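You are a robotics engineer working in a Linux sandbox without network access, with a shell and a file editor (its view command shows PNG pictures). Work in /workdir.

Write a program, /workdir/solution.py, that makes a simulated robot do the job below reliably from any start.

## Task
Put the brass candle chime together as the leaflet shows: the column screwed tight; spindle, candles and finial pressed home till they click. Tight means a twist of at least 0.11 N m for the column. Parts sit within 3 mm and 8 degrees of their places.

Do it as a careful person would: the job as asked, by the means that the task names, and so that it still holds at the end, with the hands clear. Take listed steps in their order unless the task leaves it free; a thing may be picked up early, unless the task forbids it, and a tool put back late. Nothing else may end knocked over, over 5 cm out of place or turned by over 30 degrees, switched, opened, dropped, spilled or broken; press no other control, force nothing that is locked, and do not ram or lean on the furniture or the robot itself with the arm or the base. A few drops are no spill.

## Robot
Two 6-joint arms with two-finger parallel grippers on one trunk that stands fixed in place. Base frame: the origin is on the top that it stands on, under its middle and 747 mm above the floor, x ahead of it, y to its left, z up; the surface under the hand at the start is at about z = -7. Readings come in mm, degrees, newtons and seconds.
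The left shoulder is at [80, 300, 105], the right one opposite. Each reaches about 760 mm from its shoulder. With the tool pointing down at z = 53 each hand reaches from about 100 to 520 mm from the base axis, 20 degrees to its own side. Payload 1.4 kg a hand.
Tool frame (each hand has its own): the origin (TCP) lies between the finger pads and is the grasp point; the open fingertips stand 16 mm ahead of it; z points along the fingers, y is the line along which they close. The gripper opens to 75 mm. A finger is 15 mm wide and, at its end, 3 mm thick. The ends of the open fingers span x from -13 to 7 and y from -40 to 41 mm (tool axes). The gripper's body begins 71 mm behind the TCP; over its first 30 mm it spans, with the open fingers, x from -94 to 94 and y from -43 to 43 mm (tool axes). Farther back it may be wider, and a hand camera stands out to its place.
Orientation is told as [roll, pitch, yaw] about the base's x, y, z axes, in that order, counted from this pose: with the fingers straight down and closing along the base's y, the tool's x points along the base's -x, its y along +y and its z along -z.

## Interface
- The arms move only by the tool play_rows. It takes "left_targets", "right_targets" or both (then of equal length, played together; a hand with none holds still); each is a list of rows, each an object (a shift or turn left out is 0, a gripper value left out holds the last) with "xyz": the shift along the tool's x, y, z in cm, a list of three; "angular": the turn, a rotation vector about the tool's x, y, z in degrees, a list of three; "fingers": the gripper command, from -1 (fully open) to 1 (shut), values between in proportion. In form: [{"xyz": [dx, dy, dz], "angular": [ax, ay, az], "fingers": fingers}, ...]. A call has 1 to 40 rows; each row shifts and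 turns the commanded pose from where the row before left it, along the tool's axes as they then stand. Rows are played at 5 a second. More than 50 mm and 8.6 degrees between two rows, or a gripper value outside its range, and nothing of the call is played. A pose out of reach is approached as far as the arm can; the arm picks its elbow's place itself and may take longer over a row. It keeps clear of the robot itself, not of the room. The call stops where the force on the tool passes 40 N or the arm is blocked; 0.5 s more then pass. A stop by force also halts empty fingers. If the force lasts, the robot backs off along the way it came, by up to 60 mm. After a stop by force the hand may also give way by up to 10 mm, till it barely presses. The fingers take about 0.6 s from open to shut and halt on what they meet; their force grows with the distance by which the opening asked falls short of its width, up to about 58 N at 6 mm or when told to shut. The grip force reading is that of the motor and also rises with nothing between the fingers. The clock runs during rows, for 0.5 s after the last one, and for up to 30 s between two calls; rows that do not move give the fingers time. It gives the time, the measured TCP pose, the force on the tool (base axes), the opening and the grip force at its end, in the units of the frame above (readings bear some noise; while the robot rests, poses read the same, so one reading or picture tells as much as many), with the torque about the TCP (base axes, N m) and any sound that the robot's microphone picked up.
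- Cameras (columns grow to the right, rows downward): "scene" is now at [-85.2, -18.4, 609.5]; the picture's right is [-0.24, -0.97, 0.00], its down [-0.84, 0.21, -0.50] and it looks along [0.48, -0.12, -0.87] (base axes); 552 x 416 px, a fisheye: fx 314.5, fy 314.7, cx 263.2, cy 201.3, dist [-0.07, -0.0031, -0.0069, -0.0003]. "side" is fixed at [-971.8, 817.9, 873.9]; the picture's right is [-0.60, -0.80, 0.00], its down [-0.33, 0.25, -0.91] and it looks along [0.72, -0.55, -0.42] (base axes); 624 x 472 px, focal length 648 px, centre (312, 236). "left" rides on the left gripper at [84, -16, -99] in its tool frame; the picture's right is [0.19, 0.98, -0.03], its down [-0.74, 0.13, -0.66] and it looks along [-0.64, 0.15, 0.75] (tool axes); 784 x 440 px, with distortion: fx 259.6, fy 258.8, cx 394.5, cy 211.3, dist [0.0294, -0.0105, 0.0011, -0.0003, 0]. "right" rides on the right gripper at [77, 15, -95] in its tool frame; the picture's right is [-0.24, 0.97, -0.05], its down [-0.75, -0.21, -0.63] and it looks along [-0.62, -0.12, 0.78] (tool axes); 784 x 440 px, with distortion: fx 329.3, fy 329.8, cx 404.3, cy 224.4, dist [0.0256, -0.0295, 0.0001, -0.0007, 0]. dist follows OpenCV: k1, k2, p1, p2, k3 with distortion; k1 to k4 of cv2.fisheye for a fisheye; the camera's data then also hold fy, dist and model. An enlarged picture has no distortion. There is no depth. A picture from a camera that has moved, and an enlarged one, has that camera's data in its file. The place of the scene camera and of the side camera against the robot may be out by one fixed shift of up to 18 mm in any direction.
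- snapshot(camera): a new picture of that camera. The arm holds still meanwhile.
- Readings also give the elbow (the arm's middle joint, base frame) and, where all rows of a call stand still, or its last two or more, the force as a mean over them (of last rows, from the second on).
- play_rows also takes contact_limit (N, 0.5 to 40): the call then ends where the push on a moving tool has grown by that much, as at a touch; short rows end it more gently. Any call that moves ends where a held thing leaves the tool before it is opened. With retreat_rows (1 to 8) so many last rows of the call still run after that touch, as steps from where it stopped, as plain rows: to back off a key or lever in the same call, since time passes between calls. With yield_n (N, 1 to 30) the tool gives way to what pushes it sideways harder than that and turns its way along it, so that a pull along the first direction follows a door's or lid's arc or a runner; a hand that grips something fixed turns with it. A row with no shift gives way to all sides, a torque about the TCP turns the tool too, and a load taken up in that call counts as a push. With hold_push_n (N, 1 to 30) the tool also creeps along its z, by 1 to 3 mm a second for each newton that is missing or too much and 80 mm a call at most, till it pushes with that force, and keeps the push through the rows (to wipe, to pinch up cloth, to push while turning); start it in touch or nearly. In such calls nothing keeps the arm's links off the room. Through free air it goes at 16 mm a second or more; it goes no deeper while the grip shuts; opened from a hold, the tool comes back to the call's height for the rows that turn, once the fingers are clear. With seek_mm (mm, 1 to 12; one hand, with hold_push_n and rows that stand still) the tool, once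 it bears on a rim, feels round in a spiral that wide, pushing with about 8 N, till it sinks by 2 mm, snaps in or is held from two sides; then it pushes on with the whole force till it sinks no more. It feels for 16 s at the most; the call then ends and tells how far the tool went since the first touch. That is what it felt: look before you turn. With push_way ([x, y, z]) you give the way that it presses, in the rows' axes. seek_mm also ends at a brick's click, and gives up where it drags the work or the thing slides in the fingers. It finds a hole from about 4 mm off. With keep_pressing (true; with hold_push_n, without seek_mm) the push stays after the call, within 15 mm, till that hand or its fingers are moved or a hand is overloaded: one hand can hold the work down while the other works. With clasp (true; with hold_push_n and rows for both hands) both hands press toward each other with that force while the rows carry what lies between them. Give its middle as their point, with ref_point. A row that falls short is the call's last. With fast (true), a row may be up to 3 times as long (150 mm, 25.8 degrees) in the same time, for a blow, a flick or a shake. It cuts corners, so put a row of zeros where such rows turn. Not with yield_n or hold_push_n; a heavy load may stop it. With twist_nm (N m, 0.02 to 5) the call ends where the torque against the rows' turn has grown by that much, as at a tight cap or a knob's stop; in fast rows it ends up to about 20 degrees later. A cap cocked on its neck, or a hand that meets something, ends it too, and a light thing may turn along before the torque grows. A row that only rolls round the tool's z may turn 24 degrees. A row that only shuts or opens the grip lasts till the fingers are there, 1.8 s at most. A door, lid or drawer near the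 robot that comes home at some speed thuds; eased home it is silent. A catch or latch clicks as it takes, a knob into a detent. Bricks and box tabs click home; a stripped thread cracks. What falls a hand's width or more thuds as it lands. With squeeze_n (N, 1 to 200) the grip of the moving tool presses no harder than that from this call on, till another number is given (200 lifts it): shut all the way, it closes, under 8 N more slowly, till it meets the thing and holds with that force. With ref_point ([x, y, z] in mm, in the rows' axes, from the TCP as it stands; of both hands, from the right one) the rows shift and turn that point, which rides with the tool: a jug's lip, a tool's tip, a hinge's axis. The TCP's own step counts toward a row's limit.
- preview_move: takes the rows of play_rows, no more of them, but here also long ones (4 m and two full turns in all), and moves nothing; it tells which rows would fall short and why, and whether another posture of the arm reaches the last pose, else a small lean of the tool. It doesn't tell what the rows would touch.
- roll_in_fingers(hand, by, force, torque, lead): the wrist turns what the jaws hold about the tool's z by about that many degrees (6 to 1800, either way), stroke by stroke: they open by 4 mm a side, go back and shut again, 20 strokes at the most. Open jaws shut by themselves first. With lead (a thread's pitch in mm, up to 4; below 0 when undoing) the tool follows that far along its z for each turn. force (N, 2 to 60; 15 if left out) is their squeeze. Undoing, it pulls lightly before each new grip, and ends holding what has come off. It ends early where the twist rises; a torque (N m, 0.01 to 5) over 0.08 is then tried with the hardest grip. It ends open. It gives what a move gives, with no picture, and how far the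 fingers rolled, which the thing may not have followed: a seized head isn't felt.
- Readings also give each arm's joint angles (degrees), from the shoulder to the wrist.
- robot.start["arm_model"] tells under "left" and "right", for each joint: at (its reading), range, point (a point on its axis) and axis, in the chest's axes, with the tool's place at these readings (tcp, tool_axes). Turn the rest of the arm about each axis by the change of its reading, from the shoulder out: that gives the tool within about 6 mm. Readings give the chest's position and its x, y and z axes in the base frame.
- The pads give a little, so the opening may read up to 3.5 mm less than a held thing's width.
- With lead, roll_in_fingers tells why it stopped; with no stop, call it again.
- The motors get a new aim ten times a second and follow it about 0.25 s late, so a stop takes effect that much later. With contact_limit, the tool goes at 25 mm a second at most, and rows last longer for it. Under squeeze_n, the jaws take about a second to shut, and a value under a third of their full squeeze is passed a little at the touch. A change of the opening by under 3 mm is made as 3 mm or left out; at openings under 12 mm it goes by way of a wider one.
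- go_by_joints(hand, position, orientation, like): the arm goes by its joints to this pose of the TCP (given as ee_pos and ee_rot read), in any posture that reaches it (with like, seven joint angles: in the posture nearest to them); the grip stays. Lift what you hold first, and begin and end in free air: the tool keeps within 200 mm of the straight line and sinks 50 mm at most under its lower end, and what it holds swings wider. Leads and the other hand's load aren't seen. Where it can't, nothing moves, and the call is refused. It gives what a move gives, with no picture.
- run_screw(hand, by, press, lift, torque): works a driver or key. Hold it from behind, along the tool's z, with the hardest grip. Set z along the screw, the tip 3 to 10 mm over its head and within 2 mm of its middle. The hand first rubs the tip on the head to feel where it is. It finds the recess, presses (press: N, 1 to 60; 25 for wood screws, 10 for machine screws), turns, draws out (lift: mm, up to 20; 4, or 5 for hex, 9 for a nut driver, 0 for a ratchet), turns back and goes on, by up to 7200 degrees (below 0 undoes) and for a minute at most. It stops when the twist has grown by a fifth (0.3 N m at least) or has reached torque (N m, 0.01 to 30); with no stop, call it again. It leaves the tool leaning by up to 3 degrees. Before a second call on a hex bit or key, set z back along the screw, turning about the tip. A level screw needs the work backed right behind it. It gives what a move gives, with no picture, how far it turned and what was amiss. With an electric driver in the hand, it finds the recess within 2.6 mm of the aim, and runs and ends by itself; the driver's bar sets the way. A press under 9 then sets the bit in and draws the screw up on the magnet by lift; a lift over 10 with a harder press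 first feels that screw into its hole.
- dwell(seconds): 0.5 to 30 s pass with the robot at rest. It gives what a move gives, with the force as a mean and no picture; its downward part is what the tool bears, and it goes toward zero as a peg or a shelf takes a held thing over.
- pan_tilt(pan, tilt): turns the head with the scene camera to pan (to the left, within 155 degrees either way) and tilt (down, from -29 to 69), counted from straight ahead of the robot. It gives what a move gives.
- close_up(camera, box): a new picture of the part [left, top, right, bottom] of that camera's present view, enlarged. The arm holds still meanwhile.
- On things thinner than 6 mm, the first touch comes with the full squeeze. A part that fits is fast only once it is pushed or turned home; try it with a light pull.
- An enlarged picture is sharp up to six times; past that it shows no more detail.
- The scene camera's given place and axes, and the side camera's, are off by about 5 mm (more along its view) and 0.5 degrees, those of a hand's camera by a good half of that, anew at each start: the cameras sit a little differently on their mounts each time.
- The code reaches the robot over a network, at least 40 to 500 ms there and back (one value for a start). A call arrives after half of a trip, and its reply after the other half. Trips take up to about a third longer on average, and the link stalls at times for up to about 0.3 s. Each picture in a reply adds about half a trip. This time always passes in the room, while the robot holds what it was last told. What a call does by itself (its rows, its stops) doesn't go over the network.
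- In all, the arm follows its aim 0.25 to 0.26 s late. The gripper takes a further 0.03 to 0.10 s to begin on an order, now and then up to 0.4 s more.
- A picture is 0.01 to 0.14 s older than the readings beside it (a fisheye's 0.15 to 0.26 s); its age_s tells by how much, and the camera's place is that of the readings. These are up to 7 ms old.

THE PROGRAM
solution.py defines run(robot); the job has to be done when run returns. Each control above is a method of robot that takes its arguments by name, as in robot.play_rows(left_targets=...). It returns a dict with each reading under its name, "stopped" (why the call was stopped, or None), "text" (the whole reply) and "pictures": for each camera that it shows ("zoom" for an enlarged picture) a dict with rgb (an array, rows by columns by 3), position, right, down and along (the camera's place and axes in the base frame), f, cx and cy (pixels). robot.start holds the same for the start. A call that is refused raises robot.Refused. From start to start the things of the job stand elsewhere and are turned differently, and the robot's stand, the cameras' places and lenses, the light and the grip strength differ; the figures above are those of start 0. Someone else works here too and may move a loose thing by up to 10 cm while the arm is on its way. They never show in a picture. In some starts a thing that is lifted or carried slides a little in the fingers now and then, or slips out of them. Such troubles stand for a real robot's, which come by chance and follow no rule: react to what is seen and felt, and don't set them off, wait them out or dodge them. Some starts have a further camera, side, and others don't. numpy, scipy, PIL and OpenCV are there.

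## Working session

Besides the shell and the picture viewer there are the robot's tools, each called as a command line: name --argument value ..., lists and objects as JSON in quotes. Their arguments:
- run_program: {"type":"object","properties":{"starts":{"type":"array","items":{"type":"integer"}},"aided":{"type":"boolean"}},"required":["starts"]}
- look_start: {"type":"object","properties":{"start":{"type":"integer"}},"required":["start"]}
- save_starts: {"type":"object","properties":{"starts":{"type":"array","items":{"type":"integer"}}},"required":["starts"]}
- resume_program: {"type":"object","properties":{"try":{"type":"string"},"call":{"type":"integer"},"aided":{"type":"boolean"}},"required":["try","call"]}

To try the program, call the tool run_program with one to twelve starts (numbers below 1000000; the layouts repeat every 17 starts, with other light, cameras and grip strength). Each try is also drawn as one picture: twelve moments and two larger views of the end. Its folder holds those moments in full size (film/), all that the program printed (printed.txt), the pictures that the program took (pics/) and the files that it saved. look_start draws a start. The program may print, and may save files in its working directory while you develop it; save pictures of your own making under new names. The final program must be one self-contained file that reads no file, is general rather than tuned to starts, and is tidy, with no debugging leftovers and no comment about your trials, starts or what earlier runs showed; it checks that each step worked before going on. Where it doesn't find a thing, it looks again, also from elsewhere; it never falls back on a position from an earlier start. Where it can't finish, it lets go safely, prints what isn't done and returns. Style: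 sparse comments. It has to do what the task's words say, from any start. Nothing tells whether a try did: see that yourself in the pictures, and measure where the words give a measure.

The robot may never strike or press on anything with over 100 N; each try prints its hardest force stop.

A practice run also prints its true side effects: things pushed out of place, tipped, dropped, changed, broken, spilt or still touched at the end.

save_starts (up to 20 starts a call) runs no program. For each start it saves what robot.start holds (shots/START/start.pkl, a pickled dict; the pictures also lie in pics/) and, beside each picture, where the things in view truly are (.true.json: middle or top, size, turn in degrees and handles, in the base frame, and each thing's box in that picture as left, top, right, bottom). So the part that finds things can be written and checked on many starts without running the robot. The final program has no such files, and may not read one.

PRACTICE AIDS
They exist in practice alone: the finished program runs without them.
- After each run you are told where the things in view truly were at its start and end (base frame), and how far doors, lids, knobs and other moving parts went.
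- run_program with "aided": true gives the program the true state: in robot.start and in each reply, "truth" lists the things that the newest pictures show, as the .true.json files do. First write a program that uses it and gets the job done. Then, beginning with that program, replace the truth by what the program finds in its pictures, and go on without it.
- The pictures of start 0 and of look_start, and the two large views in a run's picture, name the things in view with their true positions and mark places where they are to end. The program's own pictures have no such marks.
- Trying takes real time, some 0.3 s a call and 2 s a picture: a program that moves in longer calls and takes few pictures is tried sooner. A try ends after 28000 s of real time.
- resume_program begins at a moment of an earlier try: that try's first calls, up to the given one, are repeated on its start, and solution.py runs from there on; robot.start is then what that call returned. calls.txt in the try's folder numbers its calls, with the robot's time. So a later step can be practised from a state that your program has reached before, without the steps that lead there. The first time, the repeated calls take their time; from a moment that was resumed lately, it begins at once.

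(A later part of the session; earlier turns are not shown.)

```bash
cd /workdir && cat src/e_belief.py src/f_arm.py
```

```text
from d_view import *  # DEV


# ---------------------------------------------------------------- what is believed about cameras, arms and things

def spread(shift, turn):
    """Standard deviations of a pose, from millimetres and degrees (one value or three each)."""
    return np.r_[np.ones(3) * shift, np.ones(3) * turn * RAD]


def twist_basis(R, p):
    """Maps a shift and a turn about p, in the axes R, to a twist about the base frame's origin."""
    return np.block([[R, np.cross(p, R.T).T], [np.zeros((3, 3)), R]])


class Belief:
    """One Kalman filter over all estimates, six numbers each."""

    def __init__(self):
        self.estimates, self.cov = [], np.zeros((0, 0))

    def save(self):
        return [e.value for e in self.estimates], self.cov.copy()

    def restore(self, saved, step=None):
        self.cov = saved[1].copy()
        for e, value in zip(self.estimates, saved[0]):
            if step is None or not step[e.at].any():
                e.value = value
            else:
                e.value = nudged(value, step[e.at]) if value.ndim == 2 else value + step[e.at]

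    def observe(self, J, misses, sigma):
        gain = np.linalg.solve(J @ self.cov @ J.T + np.eye(len(J)) * np.square(sigma), J @ self.cov).T
        self.cov = self.cov - gain @ J @ self.cov
        self.restore(self.save(), gain @ misses)

    def twist(self, *terms):
        J = np.zeros((6, len(self.cov)))
        for estimate, columns in terms:
            J[:, estimate.at] = columns
        return J


class Estimate:
    def __init__(self, belief, value, sigma):
        self.belief, self.at = belief, slice(len(belief.cov), len(belief.cov) + 6)
        belief.estimates.append(self)
        belief.cov = np.pad(belief.cov, (0, 6))
        self.reset(value, sigma)

    def reset(self, value, sigma):
        self.value = value
        self.loosen(sigma, keep=0)

    def loosen(self, sigma, keep=1):
        cov, keep = self.belief.cov, np.ones(6) * keep
        cov[self.at] *= keep[:, None]
        cov[:, self.at] *= keep
        cov[self.at, self.at] += np.diag(np.square(sigma))


class Placed:
    """A pose that is estimated, either in the base frame or in the tool frame of its carrier."""

    def __init__(self, belief, T, sigma, carrier=None, pivot=(0, 0, 0)):
        self.belief, self.estimate = belief, Estimate(belief, T, sigma)
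        self.carrier, self.pivot = carrier, np.array(pivot, float)

    def put(self, T, sigma, carrier=None, pivot=None):
        self.carrier = carrier
        self.pivot = self.pivot if pivot is None else np.array(pivot, float)
        T = T @ pose(p=self.pivot)
        self.estimate.reset(inv(carrier.pose()) @ T if carrier else T, sigma)

    def local(self):
        return self.estimate.value @ pose(p=-self.pivot)

    def pose(self):
        return self.carrier.pose() @ self.local() if self.carrier else self.local()

    def twist(self):
        if not self.carrier:
            return self.belief.twist((self.estimate, twist_basis(np.eye(3), self.estimate.value[:3, 3])))
        tool = self.carrier.pose()
        own = twist_basis(tool[:3, :3], apply(tool, self.estimate.value[:3, 3]))
        return self.carrier.twist() + self.belief.twist((self.estimate, own))


class Camera(Placed):
    def __init__(self, belief, name, picture, T, sigma, carrier=None):
        super().__init__(belief, T, sigma, carrier)
        self.name, self.lens = name, Lens(picture)


class Body(Placed):
    def __init__(self, belief, kind):
        super().__init__(belief, np.eye(4), spread(1, 1), pivot=kind.shape.middle)
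        self.kind, self.shape, self.found, self.riders, self.seat = kind, kind.shape, False, [], None

    @property
    def fitted(self):
        return isinstance(self.carrier, Body)

    @property
    def known(self):
        return self.carrier.found if self.fitted else self.found

    def freedom(self, shift):
        """Standard deviations for a slip of about that many millimetres; what is flat stays flat."""
        sigma = spread(shift, shift / self.shape.radius / RAD)
        return sigma * (1, 1, 0, 0, 0, 1) if self.kind.flat else sigma

    def point(self, height):
        return apply(self.pose(), height * UP)

    def middle(self):
        return apply(self.pose(), self.shape.middle)

    def axis(self):
        return self.pose()[:3, 2]

    def skin(self):
        return apply(self.pose(), self.shape.skin)


def unhidden(points, eye, solids):
    seen = np.ones(len(points), bool)
    for shape, T in solids:
        back = inv(T)
        seen[seen] = ~shape.hides(apply(back, points[seen]), apply(back, eye))
    return seen


class Trace:
    """The outline of one body, as one view would show it at the pose T."""

    def __init__(self, view, body, T, solids, most=260):
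        self.view, self.body, self.support = view, body, 0.0
        eye = view.camera.pose()[:3, 3]
        points, tangents, normals, rim = body.shape.outline(apply(inv(T), eye))
        keep = np.flatnonzero(view.inside(view.project(apply(T, points))))
        self.share = len(keep) / max(len(points), 1)
        if len(keep) > most:
            keep = keep[np.random.default_rng(0).permutation(len(keep))[:most]]
        solids = [*solids, *((rider.shape, T @ rider.local()) for rider in body.riders)]
        seen = unhidden(apply(T, points[keep] + 0.3 * normals[keep]), eye, solids)
        self.share *= seen.mean() if len(keep) else 0
        keep = keep[seen]
        self.points, self.tangents, self.normals, self.rim = points[keep], tangents[keep], normals[keep], rim[keep]
        self.scale = view.f / max(apply(inv(view.camera.pose()) @ T, body.shape.middle)[2], 40)

    def __len__(self):
        return len(self.points)

    def pixels(self, T):
        M = inv(self.view.camera.pose()) @ T
        uv = self.view.pixels(apply(M, self.points))
        along = unit(self.view.pixels(apply(M, self.points + 0.1 * self.tangents)) - uv)
        return uv, along[:, ::-1] * (1, -1)

    def likeness(self, T):
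        """How well the picture has the body's colour within the outline and lacks it outside."""
        middle = self.body.shape.middle
        rings = [middle + size * (self.points - middle) for size in (0.65, 1.8)]
        inner, outer = np.nan_to_num(self.view.colour_at(self.body.kind.colour, apply(T, rings))).mean(1)
        return inner * (1 - 0.9 * outer)

    def aim_at(self, T):
        self.anchors, self.across = self.pixels(T)
        self.offsets, self.sure = np.zeros((len(self), 1)), np.ones((len(self), 1))

    def seek_edges(self, reach):
        self.anchors, self.across = self.pixels(self.body.pose())
        self.offsets, self.sure = self.view.edges_across(self.anchors, self.across, reach)

    def equations(self, blur, gate):
        """Normal equations for the body's twist against the camera's."""
        camera = self.view.camera.pose()
        world = apply(self.body.pose(), self.points)
        local = apply(inv(camera), world)
        misses = self.offsets - ((self.view.pixels(local) - self.anchors) * self.across).sum(1)[:, None]
        weights = self.sure * np.exp(-0.5 * (misses / (gate * (1 + 0.05 * self.scale))) ** 2)
        total = weights.sum(1) + 1e-9
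        self.hits = ((abs(misses) < 1 + 0.08 * self.scale) & (self.sure > 0.1)).any(1)
        self.support = np.average(self.hits, weights=0.4 + 0.6 * self.rim)
        depth = np.maximum(local[:, 2:], 1)
        slope = np.column_stack([self.across, -(self.across * local[:, :2] / depth).sum(1)]) * self.view.f / depth
        slope = slope @ camera[:3, :3].T
        rows = np.hstack([slope, np.cross(world, slope)])
        # Neighbouring edge points err together, so a whole outline counts as 25 points at most.
        weight = total / (total + 0.15) / max(len(self) / 25, 3) / (blur ** 2 + (0.06 * self.scale) ** 2)
        return rows.T @ (rows * weight[:, None]), rows.T @ (weight * (weights * misses).sum(1) / total)


def fit(belief, traces, guesses=None, reach=6):
    """Updates the belief so that the traces lie on edges; guesses tell where to begin."""
    saved, step = belief.save(), np.zeros(len(belief.cov))

    def improve(blur, gate):
        J = np.vstack([t.body.twist() - t.view.camera.twist() for t in traces])
        parts = [t.equations(blur, gate) for t in traces]
        H, b = block_diag(*[p[0] for p in parts]), np.concatenate([p[1] for p in parts])
        PJ = saved[1] @ J.T
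        gain = np.linalg.solve((np.eye(len(J)) + H @ J @ PJ).T, PJ.T).T
        step[:] = gain @ (b + H @ (J @ step))
        belief.restore(saved, step)
        return gain, H @ PJ.T

    if guesses:
        for t in traces:
            t.aim_at(guesses.get(t.body, t.body.pose()))
            t.sure *= t.body in guesses
        for _ in range(3):
            improve(1, 1e4)
    for gates in ((reach / 2, reach / 3, reach / 4), (1.5, 1.2, 0.9), (0.7, 0.7)):
        for t in traces:
            t.seek_edges(2.5 * gates[0] * (1 + 0.05 * t.scale) + 1)
        for gate in gates:
            gain, rest = improve(0.6 * gate, gate)
    cov = saved[1] - gain @ rest
    belief.cov = (cov + cov.T) / 2


def edge_score(traces, poses, tolerance):
    """For each pose, the share of outline points that lie within about tolerance mm of a like edge."""
    total, count = 0, 0
    for t in traces:
        every = len(t) // 110 + 1
        M = (inv(t.view.camera.pose()) @ poses)[:, :3].astype(np.float32)
        x, y, z = np.moveaxis(M[:, :, :3] @ t.points[::every].T.astype(np.float32) + M[:, :, 3:], 1, 0)
        z = np.float32(t.view.f) / np.maximum(z, 1)
        u = (x * z + np.float32(t.view.centre[0] + 0.5)).astype(int).clip(0, t.view.size[0] - 1)
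        v = (y * z + np.float32(t.view.centre[1] + 0.5)).astype(int).clip(0, t.view.size[1] - 1)
        distance = t.view.edge_distance[way_of(t.pixels(poses[0])[1][::every]), v, u]
        total = total + np.maximum(1 - distance / (1.5 + tolerance * t.scale), 0).sum(1)
        count += distance.shape[1]
    return total / count


def search(traces, T, cov, rng, count=1200):
    """The pose near T that best suits the edges; cov spreads the middle's shift and turn, in base axes."""
    shape = traces[0].body.shape
    middle, root = apply(T, shape.middle), np.linalg.cholesky(cov + 1e-9 * np.eye(6))
    wide = math.sqrt(np.trace(cov[:3, :3]) / 3 + np.trace(cov[3:, 3:]) * shape.radius ** 2 / 12)
    steps = np.zeros((1, 6))
    for shrink, keep in ((1.2, 60), (0.45, 30), (0.2, 12), (0.1, 5), (0.04, 1)):
        fresh = steps[rng.integers(len(steps), size=count)] + shrink * rng.normal(size=(count, 6)) @ root.T
        steps = np.vstack([steps, fresh])
        turns = Rotation.from_rotvec(steps[:, 3:]).as_matrix()
        poses = np.tile(T, (len(steps), 1, 1))
        poses[:, :3, :3] = turns @ T[:3, :3]
        poses[:, :3, 3] = middle + steps[:, :3] + turns @ (T[:3, 3] - middle)
        score = edge_score(traces, poses, 0.7 * shrink * wide) - 0.002 * (np.linalg.solve(root, steps.T) ** 2).sum(0)
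        best = np.argsort(-score)[:keep]
        steps, count = steps[best], max(count * 2 // 3, 200)
    return poses[best[0]], score[best[0]]
from e_belief import *  # DEV
import dev  # DEV


# ---------------------------------------------------------------- the arms

HOME = np.array([0, -20, 0, 72, 0, 0.0])


class Setback(Exception):
    """A step went wrong and may be tried again."""


def chain(root, q):
    """The frames of the six links and of the tool, for one posture or many."""
    frames, q = [root], np.asarray(q)
    for k, (shift, axis) in enumerate(JOINTS):
        step = spin(axis, q[..., k])
        step[..., :3, 3] = shift
        frames.append(frames[-1] @ step)
    return frames[1:] + [frames[-1] @ FLANGE]


def posture(root, T):
    """The elbow-up joint angles for one tool pose or many; NaN where out of reach."""
    W = inv(root) @ T @ inv(FLANGE)
    swivel = np.arctan2(W[..., 1, 3], W[..., 0, 3])
    W = spin(2, -swivel / RAD) @ W
    pitch = np.arctan2(-W[..., 0, 0], -W[..., 2, 0]) + math.pi / 2
    side, roll = np.arcsin(np.clip(W[..., 1, 0], -1, 1)), np.arctan2(-W[..., 1, 2], W[..., 1, 1])
    upper, fore, wrist = JOINTS[2][0][2], norm(JOINTS[3][0]), JOINTS[4][0][0]
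    out, up = W[..., 0, 3] - JOINTS[1][0][0] - wrist * np.cos(pitch), W[..., 2, 3] + wrist * np.sin(pitch)
    cos = (out ** 2 + up ** 2 - upper ** 2 - fore ** 2) / (2 * upper * fore)
    bend = np.arccos(np.where(abs(cos) < 1, cos, np.nan))
    shoulder = np.arctan2(out, up) - np.arctan2(fore * np.sin(bend), upper + fore * cos)
    elbow = bend - math.atan2(JOINTS[3][0][0], JOINTS[3][0][2])
    return np.stack([swivel, shoulder, elbow, pitch - shoulder - elbow, side, roll], -1) / RAD


def joint_twists(frames):
    """The twist that one radian of each joint gives, as columns."""
    axes = np.array([T[:3, axis] for T, (_, axis) in zip(frames, JOINTS)])
    return np.hstack([np.cross([T[:3, 3] for T in frames[:6]], axes), axes]).T


def gravity_torques(q):
    frames = chain(np.eye(4), q)
    weights = -9.81 * MASSES[:, None] * UP
    loads = np.hstack([weights, np.cross([apply(T, c) for T, c in zip(frames, MASS_CENTRES)], weights)])
    return (np.cumsum(loads[::-1], axis=0)[::-1] * joint_twists(frames).T).sum(1) / 1000


class Arm:
    """One arm: its readings, the errors that lie between them and its true pose, and its moves."""
    USED = [0, 1, 3, 4, 5, 6]
    PLAY = np.array([0.2, 0.2, 0.25, 0.3, 0.25, 0.2])
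    SHIVER = np.linspace(1, 0, 11) * (-1) ** np.arange(11)
    LASH = np.array([0, 0.25, 0.1, 0.1, 0.08, 0])

    def __init__(self, link, belief, side):
        self.link, self.belief, self.side = link, belief, side
        start, model = link.reading, link.reading['arm_model'][side]
        self.inward = 1 if side == 'right' else -1
        signs, zeros = np.array([self.inward, 1, 1, 1, -self.inward, self.inward]), np.array([0, 0, 90, 0, 90, 0])
        self.low, self.high = np.sort((np.array(model['range'])[self.USED].T - zeros) * signs, axis=0)
        self.low[2] = max(self.low[2], -62)
        chest = np.round(start['chest position'])
        self.mount = pose(p=chest + [*model['point'][0][:2], model['point'][1][2]])
        self.root = Estimate(belief, self.mount @ spin(1, -1.1), spread((15, 8, 6), (0.3, 0.5, 1)))
        self.bias = Estimate(belief, np.zeros(6), [0.1, 0.5, 0.4, 3.5, 3, 3])
        self.flex = Estimate(belief, np.array([0, 0.03, 0.05, 0.28, 0.45, 0.28]), [0.01, 0.01, 0.01, 0.05, 0.1, 0.1])
        self.play = Estimate(belief, np.zeros(6), self.PLAY)
        self.q, self.held, self.cached, self.calibrated = None, None, None, False
        self.trim = np.zeros(6)
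        self.parked = HOME + (-80 * self.inward, 10, 0, 0, 0, 0)
        self.read()
        self.aim = self.reported
        picture = start['pictures'][side]
        eye = self.given_eye = inv(pose(frame(*model['tool_axes'][::-2]), chest + model['tcp'])) @ camera_pose(picture)
        self.camera = Camera(belief, side, picture, eye, spread(3, 0.4), self)
        behind = apply(eye, (0, 0, -16))
        self.palm = Shape(blocks=[PALM_BLOCK, apply(eye, box((-13, 13), (-13, 13), (-29, -3))),
                                  drum((-30, 0, -122), behind, 6)])
        self.links = [Shape(blocks=blocks) for blocks in LINK_BLOCKS]
        self.fingers = [Shape(blocks=[b * (1, way, 1) for b in FINGER_BLOCKS]) for way in (1, -1)]
        self.jaws = Body(belief, OPEN_JAWS)
        self.jaws.put(self.pose(), spread((0.7, 0.1, 0.7), 0.1), self)
        # The errors largely cancel in the position at which the hand starts.
        J = np.linalg.solve(twist_basis(np.eye(3), self.reported[:3, 3]), self.twist())
        belief.observe(J[:3], offset(self.reported, self.pose())[:3], 2)

    def read(self):
        reading = self.link.reading
        turn = Rotation.from_euler('xyz', reading[self.side + '_ee_rot'], degrees=True).as_matrix()
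        self.opening = reading[self.side + '_grip_width']
        self.force = np.array(reading[self.side + '_contact_force'])
        self.stands_at(pose(turn * (-1, 1, -1), reading[self.side + '_ee_pos']))

    def stands_at(self, reported):
        before, q = self.q, posture(self.mount, reported)
        self.q, self.reported, self.torques, self.cached = q, reported, gravity_torques(q), None
        if before is not None:
            self.shake(abs(q - before).max() / 50 + np.eye(6)[0] * min(abs(q - before)[0], 0.5))

    def shake(self, amount):
        """Lets the estimate of the play in the gears fade. Cramped postures are modelled less well."""
        keep, cramped = np.exp(-np.asarray(amount)), 1 - self.state()[3]
        self.play.value = self.play.value * keep
        self.play.loosen(self.PLAY * (1 + 5 * cramped) * np.sqrt(1 - keep ** 2), keep)

    def error(self, torques):
        return self.bias.value + self.flex.value * torques + self.LASH * np.tanh(torques / 0.03) + self.play.value

    def rerooted(self, q, root):
        """The posture that puts the tool where q would from that root, as far as a few degrees allow."""
        change = np.nan_to_num(self.solve(chain(root, q)[-1]) - q)
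        share = 7.6 / np.maximum(abs(change).max(-1, keepdims=True), 7.6)
        return q + share * change, share

    def state(self):
        values = [e.value for e in (self.root, self.bias, self.flex, self.play)]
        if self.cached is None or any(a is not b for a, b in zip(values, self.cached[0])):
            q, share = self.rerooted(self.q, self.root.value)
            q = q + self.error(self.torques)
            frames = chain(self.mount, q)
            self.cached = values, q, frames, joint_twists(frames) * RAD, share
        return self.cached[1:]

    def angles(self):
        return self.state()[0]

    def frames(self):
        return self.state()[1]

    def pose(self):
        return self.frames()[-1]

    def twist(self):
        joints = self.state()[2]
        return self.belief.twist((self.root, twist_basis(np.eye(3), self.root.value[:3, 3])),
                                 (self.bias, joints), (self.play, joints), (self.flex, joints * self.torques))

    def tool_at(self, q):
        return chain(self.mount, q)[-1]

    def solve(self, T):
        return posture(self.mount, T)

    def slack(self, q):
        """Degrees left to the nearest joint limit, true or read; below 0 for what can't be reached."""
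        error = self.angles() - self.q
        left = np.minimum(q - self.low - np.maximum(error, 0), self.high + np.minimum(error, 0) - q)
        return np.nan_to_num(left.min(-1), nan=-99)

    def awkward(self, q):
        """A cost for postures that are cramped, stretched or near a limit."""
        wrist = norm(chain(self.mount, q)[4][..., :2, 3] - self.mount[:2, 3], axis=-1)
        return (3 * ramp(wrist, 190, 60) + 2 * ramp(q[..., 2], -25, -62) + ramp(self.slack(q), 8, 1)
                + 2 * ramp(abs(q[..., 4]), 55, 90))

    def solids(self, frames=None, opening=None):
        frames = frames or self.frames()
        half = (self.opening if opening is None else opening) / 2
        fingers = [(shape, frames[-1] @ pose(p=way * half * Y)) for shape, way in zip(self.fingers, (1, -1))]
        return [*zip(self.links, frames), (self.palm, frames[-1]), *fingers]

    def reading_for(self, q):
        """The pose that is read when the arm truly stands at q."""
        back = self.mount @ inv(self.root.value) @ self.mount
        return self.tool_at(self.rerooted(q - self.error(gravity_torques(q)), back)[0])

    def rows_through(self, postures):
        """Rows that lead the commanded pose through these true postures."""
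        rows = []
        for q in postures:
            gap = offset(self.reading_for(q), self.aim)
            pieces = int(max(norm(gap[:3]) / 48, norm(gap[3:]) / RAD / 8.3)) + 1
            for T in [nudged(self.aim, gap * (k + 1) / pieces) for k in range(pieces)]:
                step, self.aim = inv(self.aim) @ T, pose(Rotation.from_matrix(T[:3, :3]).as_matrix(), T[:3, 3])
                rows.append({'xyz': (step[:3, 3] / 10).tolist(), 'angular': (rotvec(step[:3, :3]) / RAD).tolist()})
        return rows

    def play_rows(self, rows, **options):
        for k in range(0, len(rows), 40):
            reply = self.link.call('play_rows', **{self.side + '_targets': rows[k:k + 40]}, **options)
            if reply['stopped']:
                self.aim = self.reported
                break
        return reply

    def follow(self, postures, **options):
        if np.isnan(postures).any():
            raise Setback(f'the {self.side} arm cannot reach there')
        reply = self.play_rows(self.rows_through(postures), **options)
        if reply['stopped']:
            raise Setback(f'the {self.side} arm was stopped: {reply["stopped"]}')
        return reply

    def glide(self, T, step=10, **options):
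        """Leads the tool straight to T."""
        return self.follow(self.solve(np.array([*line(self.pose(), T, step), T])) + self.trim, **options)

    def settle(self, T, within, tries=5):
        """Brings the tool to T; a fading shiver frees the joints from their friction."""
        goal = self.solve(T)
        for gain in [1, 0.7, 0.5, 0.4, 0.3, 0.3, 0.3][:tries]:
            way = self.solve(line(self.pose(), T, 10))
            self.follow(np.vstack([way, goal + np.outer(self.SHIVER, (1, 1, -1, 1, 1, 1))]) + self.trim)
            self.trim = np.clip(self.trim + gain * (goal - self.angles()), -4, 4)
            dev.log('   settle', offset(self.pose(), T)[:3], self.trim)  # DEV
            if norm(offset(self.pose(), T)[:3] * (1, 1, 0.4)) < within:
                break

    def open_to(self, opening, **options):
        rows = [{'fingers': float(np.clip(1 - 2 * opening / FULL_OPENING, -1, 1))}, {'xyz': [0, 0, 0]}]
        return self.play_rows(rows, **options)


class Link:
    """Passes calls on to the robot and keeps its newest readings."""

    def __init__(self, robot):
        self.robot, self.reading, self.arms = robot, robot.start, []

    def call(self, name, **arguments):
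        try:
            reply = getattr(self.robot, name)(**arguments)
        except self.robot.Refused as refusal:
            raise Setback(f'{name} was refused: {refusal}') from None
        if 'left_ee_pos' in reply:
            self.reading = reply
            for arm in self.arms:
                arm.read()
        return reply

    def enlarge(self, camera, corners):
        picture = self.call('close_up', camera=camera.name, box=[float(c) for c in corners])['pictures']['zoom']
        if camera.carrier:
            camera.carrier.stands_at(camera_pose(picture) @ inv(camera.carrier.given_eye))
        return View(camera, picture['rgb'], picture['f'], (picture['cx'] - 0.5, picture['cy'] - 0.5))

    def view(self, camera, points, margin):
        """A picture of these points and margin mm around them; None if they are out of the camera's sight."""
        local = apply(inv(camera.pose()), points)
        local = local[camera.lens.shows(local)]
        if len(local) < 0.2 * len(points):
            return None
        uv = camera.lens.pixels(np.vstack([local + margin * d for d in (X, -X, Y, -Y)]))
        middle, half = (uv.max(0) + uv.min(0)) / 2, np.maximum(np.ptp(uv, axis=0) / 2, camera.lens.size / 16)
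        return self.enlarge(camera, np.clip([middle - half, middle + half], 0, camera.lens.size - 1).ravel())
```

```bash
cd /workdir && cat src/g_space.py src/h_find.py src/i_cell.py
```

```text
from f_arm import *  # DEV


# ---------------------------------------------------------------- keeping clear

LEVERS = np.array([7, 6.5, 5.5, 4, 3, 2.4])     # mm that the hand's parts go for a degree of each joint
FAR, TIGHT, NIMBLE = 30, 5, 3


def travel(a, b):
    return norm((b - a) * LEVERS, axis=-1)


class Space:
    """What one arm has to keep clear of. It may touch the target with its fingers, and mates with its load."""

    def __init__(self, cell, arm, target=None, mates=(), alone=False):
        self.cell, self.arm, self.opening = cell, arm, arm.opening
        self.load = arm.held and apply(arm.held.local(), arm.held.shape.skin)
        self.target = target and target.skin()
        clouds = [(apply(T, shape.skin), 22, None) for shape, T in cell.other(arm).solids()[:1 if alone else None]]
        clouds += [(FIXED.skin, 4, None), (cell.clutter, 0, None)]
        clouds += [(b.skin(), 8 * (b.kind is LEAFLET), b) for b in cell.bodies
                   if b.known and b not in (target, arm.held)]
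        self.points = np.vstack([c[0] for c in clouds])
        self.margins = np.concatenate([np.full(len(c[0]), c[1]) for c in clouds])
        self.foreign = np.concatenate([np.full(len(c[0]), c[2] not in mates) for c in clouds])
        self.columns = np.ascontiguousarray(self.points.T)

    @cached_property
    def tree(self):
        return cKDTree(self.points[self.foreign])

    def load_clearance(self, points):
        distance, index = self.tree.query(points, distance_upper_bound=2 * FAR)
        near = np.isfinite(distance)
        return (distance[near] - self.margins[self.foreign][index[near]]).min(initial=FAR)

    def clearance(self, q, nimble=1):
        """The least room round the arm in mm, up to FAR; that round fingers and load counts nimble times."""
        if self.arm.slack(q) < 0.5:
            return -FAR
        frames = chain(self.arm.mount, q)
        solids = self.arm.solids(frames, self.opening)
        corners = [apply(T, shape.corners) for shape, T in solids]
        rooms = np.full(len(solids) + 1, float(FAR))
        for k, ((shape, T), points) in list(enumerate(zip(solids, corners)))[1:]:
            low, high = points.min(0)[:, None] - FAR, points.max(0)[:, None] + FAR
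            near = ((self.columns > low) & (self.columns < high)).all(0)
            if near.any():
                rooms[k] = (shape.distance(apply(inv(T), self.points[near])) - self.margins[near]).min()
            if low[2] < FAR:
                rooms[k] = min(rooms[k], (points[:, 2] - self.cell.floor(points)).min())
            if self.target is not None and k >= len(solids) - 3:
                rooms[k] = min(rooms[k], shape.distance(apply(inv(T), self.target)).min() + 2)
        hand = np.vstack(corners[-3:])
        if self.load is not None:
            load = apply(frames[-1], self.load)
            rooms[-1] = min(self.load_clearance(load), (load[:, 2] - self.cell.floor(load)).min() + 3 * (nimble - 1))
            hand = np.vstack([hand, load[::4]])
        rooms[-3:] *= nimble
        return min(FAR, *rooms, *(shape.distance(apply(inv(T), hand)).min() - 6 for shape, T in solids[:3]))

    def cheapest(self, paths, extra=0, bound=math.inf):
        """The cost and index of the best of these short paths of tool poses; no index if none is under the bound."""
        q, best = self.arm.solve(paths), None
        costs = np.where(self.arm.slack(q).min(1) > 2, self.arm.awkward(q).max(1) + extra, math.inf)
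        for k in np.argsort(costs):
            cost = costs[k]
            for angles in q[k]:
                if cost < bound:
                    room = self.clearance(angles, NIMBLE)
                    cost = max(cost, costs[k] + 30 / room - 30 / FAR) if room > TIGHT else math.inf
            if cost < bound:
                bound, best = cost, k
        return bound, best

    def above(self, q):
        """Postures with the tool higher up, leaning outward where it has to."""
        T = self.arm.tool_at(q)
        sideways = np.cross(heading(q[0]), UP)
        for rise, back in ((35, 0), (80, 0), (140, 0), (200, 30), (60, 60)):
            shift = rise * UP - back * heading(q[0])
            tries = self.arm.solve(np.array([nudged(T, np.r_[shift, sideways * a * RAD]) for a in range(0, 60, 8)]))
            yield from tries[self.arm.slack(tries) > 3][:1]

    def route(self, start, goal):
        """Postures that lead from start to goal by clear, straight steps of the joints; None if there are none."""
        ends = [(q, self.clearance(q) - 1.5) for q in (start, goal)]

        def free(q):
            return self.clearance(q) > min(14, *(room + 0.1 * travel(q, end) for end, room in ends))

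        def open_between(a, b):
            steps = np.linspace(a, b, int(travel(a, b) / 16) + 3)[1:-1]
            return all(map(free, steps[len(steps) // 2::4])) and all(map(free, steps))

        if open_between(start, goal):
            return [start, goal]
        seeds = [*self.above(start), *self.above(goal)]
        seeds += [HOME + q * (1, 0, 0, 0, keep, 1) for q in np.linspace(start, goal, 3) for keep in (0, 1)]
        nodes, checked = [start, goal, *filter(free, seeds)], {}
        for scatter in (8, 15, 25, 35):
            cost = travel(np.array(nodes)[:, None], np.array(nodes)) + 20
            for _ in range(60):
                for (i, j), passable in checked.items():
                    cost[i, j] = cost[j, i] = cost[i, j] * passable
                came, way = dijkstra(cost, indices=1, return_predecessors=True)[1], [0]
                while came[way[-1]] >= 0:
                    way.append(came[way[-1]])
                if len(way) == 1:
                    break
                for i, j in map(sorted, zip(way, way[1:])):
                    if (i, j) not in checked:
                        checked[i, j] = open_between(nodes[i], nodes[j])
                    if not checked[i, j]:
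                        break
                else:
                    return [nodes[i] for i in way]
            nodes += filter(free, [q + self.cell.rng.normal(0, scatter, 6) for q in seeds + 4 * [start, goal]])
        return None


def paced(way, stride=42):
    """Postures along a route, one for each row, easing in and out."""
    marks = np.r_[0, np.cumsum([max(travel(a, b), 5.2 * abs(b - a).max()) + 1e-6 for a, b in zip(way, way[1:])])]
    count = int(marks[-1] / stride) + 4
    speed = np.minimum(np.minimum(np.arange(count), np.arange(count)[::-1]) + 0.6, 3.2)
    places = np.cumsum(speed) / speed.sum() * marks[-1]
    return np.column_stack([np.interp(places, marks, joint) for joint in np.transpose(way)])
from g_space import *  # DEV
import dev  # DEV


# ---------------------------------------------------------------- finding things anywhere in a picture

def table_grid(step, z):
    return np.stack(np.meshgrid(np.arange(-90, 760, step), np.arange(-760, 760, step), [z]), -1)[:, :, 0]


def seed_places(view, kind, height, step, covered):
    """Places at that height round which the picture has more of the kind's colour than near by."""
    grid = table_grid(step, height)
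    colour = view.colour_at(kind.colour, grid)
    likely = colour > 0
    colour[likely] *= ~covered(grid[likely])
    width = round(np.median(np.ptp(kind.shape.cage, axis=0)) * 0.8 / step) | 1
    amount = ndimage.uniform_filter(np.nan_to_num(colour), width)
    return grid[amount > np.maximum(0.2, 0.6 * ndimage.maximum_filter(amount, width))]


def likely_poses(view, body, table, solids, tilts, covered, rng):
    """The most likely distinct poses of the body in this view, best first."""
    kind, shape, rough = body.kind, body.shape, []
    step = max(3, shape.radius / 20)
    for tilt in tilts:
        attitudes, odds = kind.attitudes(tilt), 1 if tilt == kind.rests[0] else 0.82
        height = shape.middle[2] if kind.flat else BOARD_Z / 2 - apply(attitudes[0], shape.skin)[:, 2].min()
        seeds = seed_places(view, kind, table + height, step, covered)
        patches = np.floor(seeds[:, :2] / (70 + shape.radius)) @ (1, 100)
        for patch in np.unique(patches):
            places = seeds[patches == patch]
            for attitude in attitudes:
                poses = np.tile(attitude, (len(places) + 1, 1, 1))
                poses[:, :3, 3] += [places.mean(0), *places]
                trace = Trace(view, body, poses[0], (), 100)
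                if trace.share > 0.3:
                    scores = edge_score([trace], poses, 1.5 * step)
                    T = poses[scores.argmax()]
                    rough.append((scores.max() * (0.4 + trace.likeness(T)) * (1 + trace.share) * odds, odds, T))
    tried, found = [], []
    for _, odds, T in sorted(rough, key=lambda entry: -entry[0]):
        mark = np.r_[apply(T, shape.middle) / (0.4 * shape.radius), T[:3, 2] * 2, T[:3, 0] * 3 * bool(kind.period)]
        if len(tried) < 10 and all(norm(mark - other) > 1 for other in tried):
            tried.append(mark)
            doubt = np.diag(spread((step, step, 3), (kind.lean(T) + 0.5, kind.lean(T) + 0.5, 200 / shape.radius)) ** 2)
            for scale in (1, 0.15):
                trace = Trace(view, body, T, solids)
                if len(trace) < 20 or trace.share < 0.3:
                    break
                T, score = search([trace], T, scale * doubt, rng, 700)
            else:
                found.append((odds * score * min(0.45 + trace.likeness(T), 1) * min(0.4 + trace.share, 1), T))
    return sorted(found, key=lambda pair: -pair[0])
from h_find import *  # DEV
import dev  # DEV


# ---------------------------------------------------------------- the workplace: looking and moving about

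class Cell:
    def __init__(self, robot):
        self.link, self.belief, self.rng = Link(robot), Belief(), np.random.default_rng(1)
        self.arms = self.link.arms = [Arm(self.link, self.belief, side) for side in ('left', 'right')]
        self.bodies = [Body(self.belief, kind) for kind in (
            BASE, LEAFLET, PARTS_BOARD, CANDLE_BOARD, FAN, CAROUSEL, COLUMN, *[CANDLE] * 4, FINIAL, BELL, BELL, SPINDLE)]
        self.base, self.boards = self.bodies[0], self.bodies[2:4]
        self.base.put(pose(p=(300, 0, -7)), spread(100, 0))
        self.clutter = np.zeros((0, 3))
        self.link.call('pan_tilt', pan=0, tilt=55)
        picture = self.link.call('snapshot', camera='scene')['pictures']['scene']
        self.head = Camera(self.belief, 'scene', picture, camera_pose(picture), spread(10, 0.6))

    def all(self, kind):
        return [b for b in self.bodies if b.kind is kind]

    def other(self, arm):
        return self.arms[arm is self.arms[0]]

    def table(self):
        return self.base.point(0)[2]

    def floor(self, points):
        """The height of the table or board under each point."""
        height = np.zeros(len(points))
        for b in self.boards:
            if b.known:
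                height[(abs(apply(inv(b.pose()), points)[:, :2]) < b.shape.cage[-1, :2] + 2).all(1)] = BOARD_Z
        return self.table() + height

    def solids(self, but=(), arms=None):
        found = [(b.shape, b.pose()) for b in self.bodies if b.known and b not in but]
        return found + [s for arm in (self.arms if arms is None else arms) for s in arm.solids()] + [(FIXED, pose())]

    def doubt(self, body, other, point=None):
        """Covariance of the body's shift (of its middle, or at the point) and turn against the other."""
        basis = twist_basis(np.eye(3), body.middle() if point is None else point)
        J = np.linalg.solve(basis, body.twist() - other.twist())
        return J @ self.belief.cov @ J.T

    def go(self, arm, q, **allowed):
        way = Space(self, arm, **allowed).route(arm.angles(), q)
        if way is None:
            raise Setback(f'no clear way for the {arm.side} arm')
        arm.follow([*paced(way), q])
        arm.trim = np.zeros(6)

    def park(self, arm):
        if travel(arm.angles(), arm.parked) > 40:
            self.go(arm, arm.parked)

    def rise(self):
        for arm in self.arms:
            T = arm.pose()
            way = arm.solve(np.array([T, nudged(T, np.r_[0, 0, 50, 0, -14 * RAD, 0])]))
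            arm.follow(paced([*way, HOME, arm.parked]))

    def viewpoints(self, arm, middle, near, far, low, high, count=8000):
        """Random postures whose camera sees the middle past the fingers, with the ways from it to the camera."""
        def draw(a, b):
            return self.rng.uniform(a, b, count)
        outward = spin(2, draw(0, 360)) @ spin(1, 90 - draw(low, high))
        eyes = outward @ spin(0, 180) @ spin(2, draw(0, 360)) @ spin(1, draw(-30, 30)) @ spin(0, draw(-22, -4))
        eyes[:, :3, 3] = middle + outward[:, :3, 2] * draw(near, far)[:, None]
        q = arm.solve(eyes @ inv(arm.camera.local()))
        good = (arm.slack(q) > 5) & (abs(q[:, 4]) < 65)
        return q[good], eyes[good, :3, 3] - middle

    def high_viewpoints(self, arm, *where):
        postures = self.viewpoints(arm, *where, 16000)[0]
        return postures[arm.tool_at(postures)[:, 2, 3] > self.table() + 160]

    def sees(self, arm, q, points, but=()):
        """The share of the points that the arm's camera would see from the posture q."""
        frames = chain(arm.mount, q)
        eye = frames[-1] @ arm.camera.local()
        shown = arm.camera.lens.shows(apply(inv(eye), points), 12)
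        return (shown & unhidden(points, eye[:3, 3], self.solids(but, [self.other(arm)]) + arm.solids(frames))).mean()

    def go_to_best(self, arm, postures, costs, test):
        """Takes a cheap posture that is clear, passes the test and can be got to."""
        space, failures = Space(self, arm), 0
        ranks = np.unique((np.linspace(0, 1, 400, endpoint=False) ** 2 * len(costs)).astype(int))[:len(costs)]
        for q in postures[np.argsort(costs)[ranks]]:
            if failures < 3 and space.clearance(q) > 22 and test(q):
                if way := space.route(arm.angles(), q):
                    arm.follow([*paced(way), q])
                    return True
                failures += 1
        return False

    def trace(self, view, body, T):
        solids = [] if body.kind is OPEN_JAWS else self.solids([body, *body.riders])
        trace = Trace(view, body, T, solids)
        return trace if len(trace) >= 20 else None

    def look(self, camera, body, *others):
        points = np.vstack([b.skin() for b in (body, *others)])
        return self.link.view(camera, points, 6 + 2 * math.sqrt(self.doubt(body, camera).diagonal()[:3].max()))

    def sight(self, body, view, least=0.55, widest=9):
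        """Fits a body whose place is roughly known. True if it is there, False if not, None if it is out of sight."""
        trace = view and self.trace(view, body, body.pose())
        if not trace or trace.share < 0.1:
            return None
        doubt = self.doubt(body, view.camera) + np.diag(spread(0.7, 0.3) ** 2)
        saved, expected, clear, T = self.belief.save(), body.pose(), trace.share > 0.55, body.pose()
        for widen in (1, 3, 9):
            if widen <= widest:
                T = search([trace], T, widen * doubt, self.rng, 1000 * widen)[0]
                trace = self.trace(view, body, T) or trace
                # An unlikely miss loosens the belief rather than bending it.
                miss = apply(T, body.shape.middle) - apply(expected, body.shape.middle)
                surprise = ramp(math.sqrt(miss @ np.linalg.solve(doubt[:3, :3], miss)), 2.5, 6)
                if not body.fitted:
                    body.estimate.loosen(surprise * body.freedom(4))
                if view.camera.carrier:
                    view.camera.carrier.play.loosen(2 * surprise * Arm.PLAY)
                fit(self.belief, [trace], {body: T})
                dev.show([trace], 'sight', miss, np.sqrt(doubt.diagonal()[:3]), surprise, trace.share)  # DEV
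                if trace.support >= least:
                    return True
                self.belief.restore(saved)
        return False if clear else None

    def candidates(self, body, view, tilts, anywhere=False):
        eye, table = view.camera.pose()[:3, 3], self.table()
        cover = self.solids([b for b in self.bodies if anywhere and b.kind is not body.kind
                             or b.kind.colour != body.kind.colour and b.kind is not LEAFLET])

        def covered(points):
            return ~unhidden(eye + (points - eye) * (table - eye[2]) / (points[:, 2:] - eye[2]), eye, cover)

        return likely_poses(view, body, table, self.solids([body]), tilts, covered, self.rng)

    def identify(self, body, view, anywhere=False):
        """Finds the body afresh in a close view, however it lies there."""
        saved, carrier, body.found = self.belief.save(), body.carrier, False
        for score, T in self.candidates(body, view, body.kind.rests, anywhere)[:2]:
            trace = self.trace(view, body, T)
            twins = [b for b in self.all(body.kind) if b.known and norm(b.middle() - apply(T, b.shape.middle)) < 9]
            if trace and not twins:
                self.set_down(body, T)
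                fit(self.belief, [trace], {body: T})
                dev.show([trace], 'identify', score, trace.likeness(body.pose()), trace.share, dev.off(body))  # DEV
                if trace.support > 0.65 and trace.likeness(body.pose()) > 0.1 and trace.share > 0.45:
                    body.found = True
                    return True
                self.belief.restore(saved)
                body.carrier = carrier
        return False

    def set_down(self, body, T):
        """Believes the body to rest at about T."""
        if body is self.base:
            body.estimate.value = T @ pose(p=body.pivot + (0, 0, self.table() - T[2, 3]))
            body.estimate.value[:3, :3] = frame(UP, T[:3, 0])
            body.estimate.loosen(body.freedom(40), keep=(0, 0, 1, 1, 1, 0))
            return
        if body.kind.flat:
            T = pose(frame(UP, T[:3, 0]), T[:3, 3])
        body.put(T, spread(40, (body.kind.lean(T), body.kind.lean(T), 20)))
        gap = body.point(0)[2] - self.table()
        if not body.kind.flat:
            gap = body.skin()[:, 2].min() - self.floor(body.middle()[None])[0]
        J = np.linalg.solve(twist_basis(np.eye(3), body.middle()), body.twist() - self.base.twist())
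        self.belief.observe(J[2:3], [-gap], 0.3 if body.kind.flat else 4)

    def find_missing(self, view, anywhere=False):
        for body in self.bodies:
            tried = []
            tilts = body.kind.rests[:1 if view.camera is self.head and not anywhere else None]
            for score, T in [] if body.known or body.fitted else self.candidates(body, view, tilts, anywhere):
                middle = apply(T, body.shape.middle)
                if score > 0.33 and len(tried) < 3 and all(norm(middle - p) > 0.5 * body.shape.radius for p in tried):
                    tried.append(middle)
                    dev.log('candidate', body.kind.name, score, middle)  # DEV
                    close = view if body.kind.shape.radius > 140 else self.link.view(
                        view.camera, apply(T, body.shape.skin), 14)
                    if close and self.identify(body, close, anywhere):
                        break

    def check(self, view, bodies):
        """Forgets those of the bodies that the view shows to be gone; True if there are none."""
        gone = False
        for body in [b for b in bodies if b.known and not b.carrier]:
            saved = self.belief.save()
            if self.sight(body, view, widest=1) is False:
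                body.found = self.sight(body, self.look(view.camera, body)) is not False
                gone |= not body.found
            elif view.camera is self.head:
                self.belief.restore(saved)
        return not gone

    def panorama(self):
        """One sharp picture of the whole table, joined from the head's enlarged ones."""
        f, (left, top, right, bottom) = 800, (-1.02, -0.6, 1.02, 0.44)
        centre = -f * np.array([left, top])
        rgb = np.zeros((round(f * (bottom - top)), round(f * (right - left)), 3), np.uint8)
        for xs, ys in [((-0.6, 0.6), (top, 0))] + [((x - 0.34, x + 0.34), (-0.24, 0.42)) for x in (-0.66, 0.66, 0)]:
            uv = self.head.lens.pixels(box(np.linspace(*xs, 5), np.linspace(*ys, 5), [1]))
            tile = self.link.enlarge(self.head, np.clip([uv.min(0), uv.max(0)], 0, self.head.lens.size - 1).ravel())
            warp = np.column_stack([np.eye(2) * f / tile.f, centre - tile.centre * f / tile.f])
            cv2.warpAffine(tile.rgb, warp, rgb.shape[1::-1], rgb, cv2.INTER_CUBIC, cv2.BORDER_TRANSPARENT)
        return View(self.head, rgb, f, centre)

    def wide_views(self):
        """The head's view, then the hands' views of one part of the table after another."""
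        for arm in self.arms:
            self.park(arm)
        yield (view := self.panorama())
        grid = table_grid(30, self.table() + 15).reshape(-1, 3)
        grid = grid[(grid[:, 0] > 20) & (grid[:, 0] < 580) & (abs(grid[:, 1]) < 640)]
        unseen = np.ones(len(grid))
        while True:
            eye = view.camera.pose()[:3, 3]
            unseen[view.inside(view.project(grid), 20) & unhidden(grid, eye, self.solids(self.all(LEAFLET)))] *= 0.1
            missing = next(b for b in self.bodies if not b.known)
            board = self.boards[missing.kind in (CANDLE, BELL)]
            clue = missing.middle() if missing.middle().any() else board.middle()
            weights = unseen * np.exp(-norm(grid - clue, axis=1) / 200)
            spot = max(grid[::3], key=lambda p: weights[norm(grid - p, axis=1) < 140].sum())
            unseen[norm(grid - spot, axis=1) < 140] *= 0.4
            arm = self.arms[int(spot[1] < 0)]
            postures, marks = self.high_viewpoints(arm, spot, 300, 420, 50, 90), spot + ring(110, 0, 16)
            self.park(self.other(arm))
            costs = travel(postures, arm.angles()) + 200 * arm.awkward(postures)
            dev.log('sweep', missing.kind.name, spot)  # DEV
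            if any(self.go_to_best(arm, postures, costs, lambda q: self.sees(arm, q, marks, self.bodies) > share)
                   for share in (0.9, 0.6)):
                yield (view := self.link.view(arm.camera, marks, 90))

    def survey(self, *needed):
        """Brings the map of the table up to date."""
        patches = []
        for count, view in enumerate(self.wide_views()):
            self.check(view, self.bodies)
            self.find_missing(view, anywhere=count > 2)
            grid = table_grid(12, self.table() + 20)
            cloth = np.nan_to_num(view.colour_at('brass', grid) + view.colour_at('red', grid)) > 0.5
            patches.append((grid[ndimage.binary_opening(cloth, np.ones((4, 4)))], view.camera.pose()[:3, 3]))
            if all(b.known for b in (self.bodies if count < 6 else needed)) or count == 14:
                break
        if not all(b.known for b in needed):
            raise Setback('not found: ' + ', '.join(b.kind.name for b in needed if not b.known))
        if all(b.known for b in self.bodies):
            parts = cKDTree(np.vstack([b.skin() for b in self.bodies]))
            cloth = np.vstack([points[unhidden(points, eye, self.solids(arms=()))] for points, eye in patches])
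            self.clutter = thinned(np.vstack([self.clutter, cloth[parts.query(cloth)[0] > 35] + 15 * UP]), 12)

    def calibrate(self, arm):
        """Learns the arm's errors by looking at the base from postures that differ widely."""
        postures = self.high_viewpoints(arm, self.base.point(25), 190, 400, 28, 85)
        marks, visited, sightings, prior = self.base.skin()[::25], [], [], self.belief.save()
        while len(sightings) < 7 and len(visited) < len(sightings) + 2:
            costs = 0.05 * travel(postures, arm.angles()) + 40 * arm.awkward(postures)
            if visited:
                costs -= norm((postures[:, None] - visited) * (1.5, 1, 1, 1, 1, 0.7), axis=2).min(1)
            if not self.go_to_best(arm, postures, costs, lambda q: self.sees(arm, q, marks, [self.base]) > 0.8):
                break
            visited.append(arm.angles())
            for body in [self.base] if sightings else [arm.jaws, self.base]:
                if self.sight(body, view := self.look(arm.camera, body), 0.6):
                    sightings.append((arm.reported, body, view))
        self.park(arm)
        if not self.check(self.look(self.head, self.base), [self.base]) or len(sightings) < 5:
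            self.belief.restore(prior)
            raise Setback(f'the {arm.side} camera could not be tied to the base')
        # A second pass starts near the answer, where the filter's linear model holds.
        self.belief.cov, now = prior[1], arm.reported
        for reported, body, view in sightings:
            arm.stands_at(reported)
            self.sight(body, view, 0.6)
        arm.stands_at(now)
        arm.calibrated = True
```

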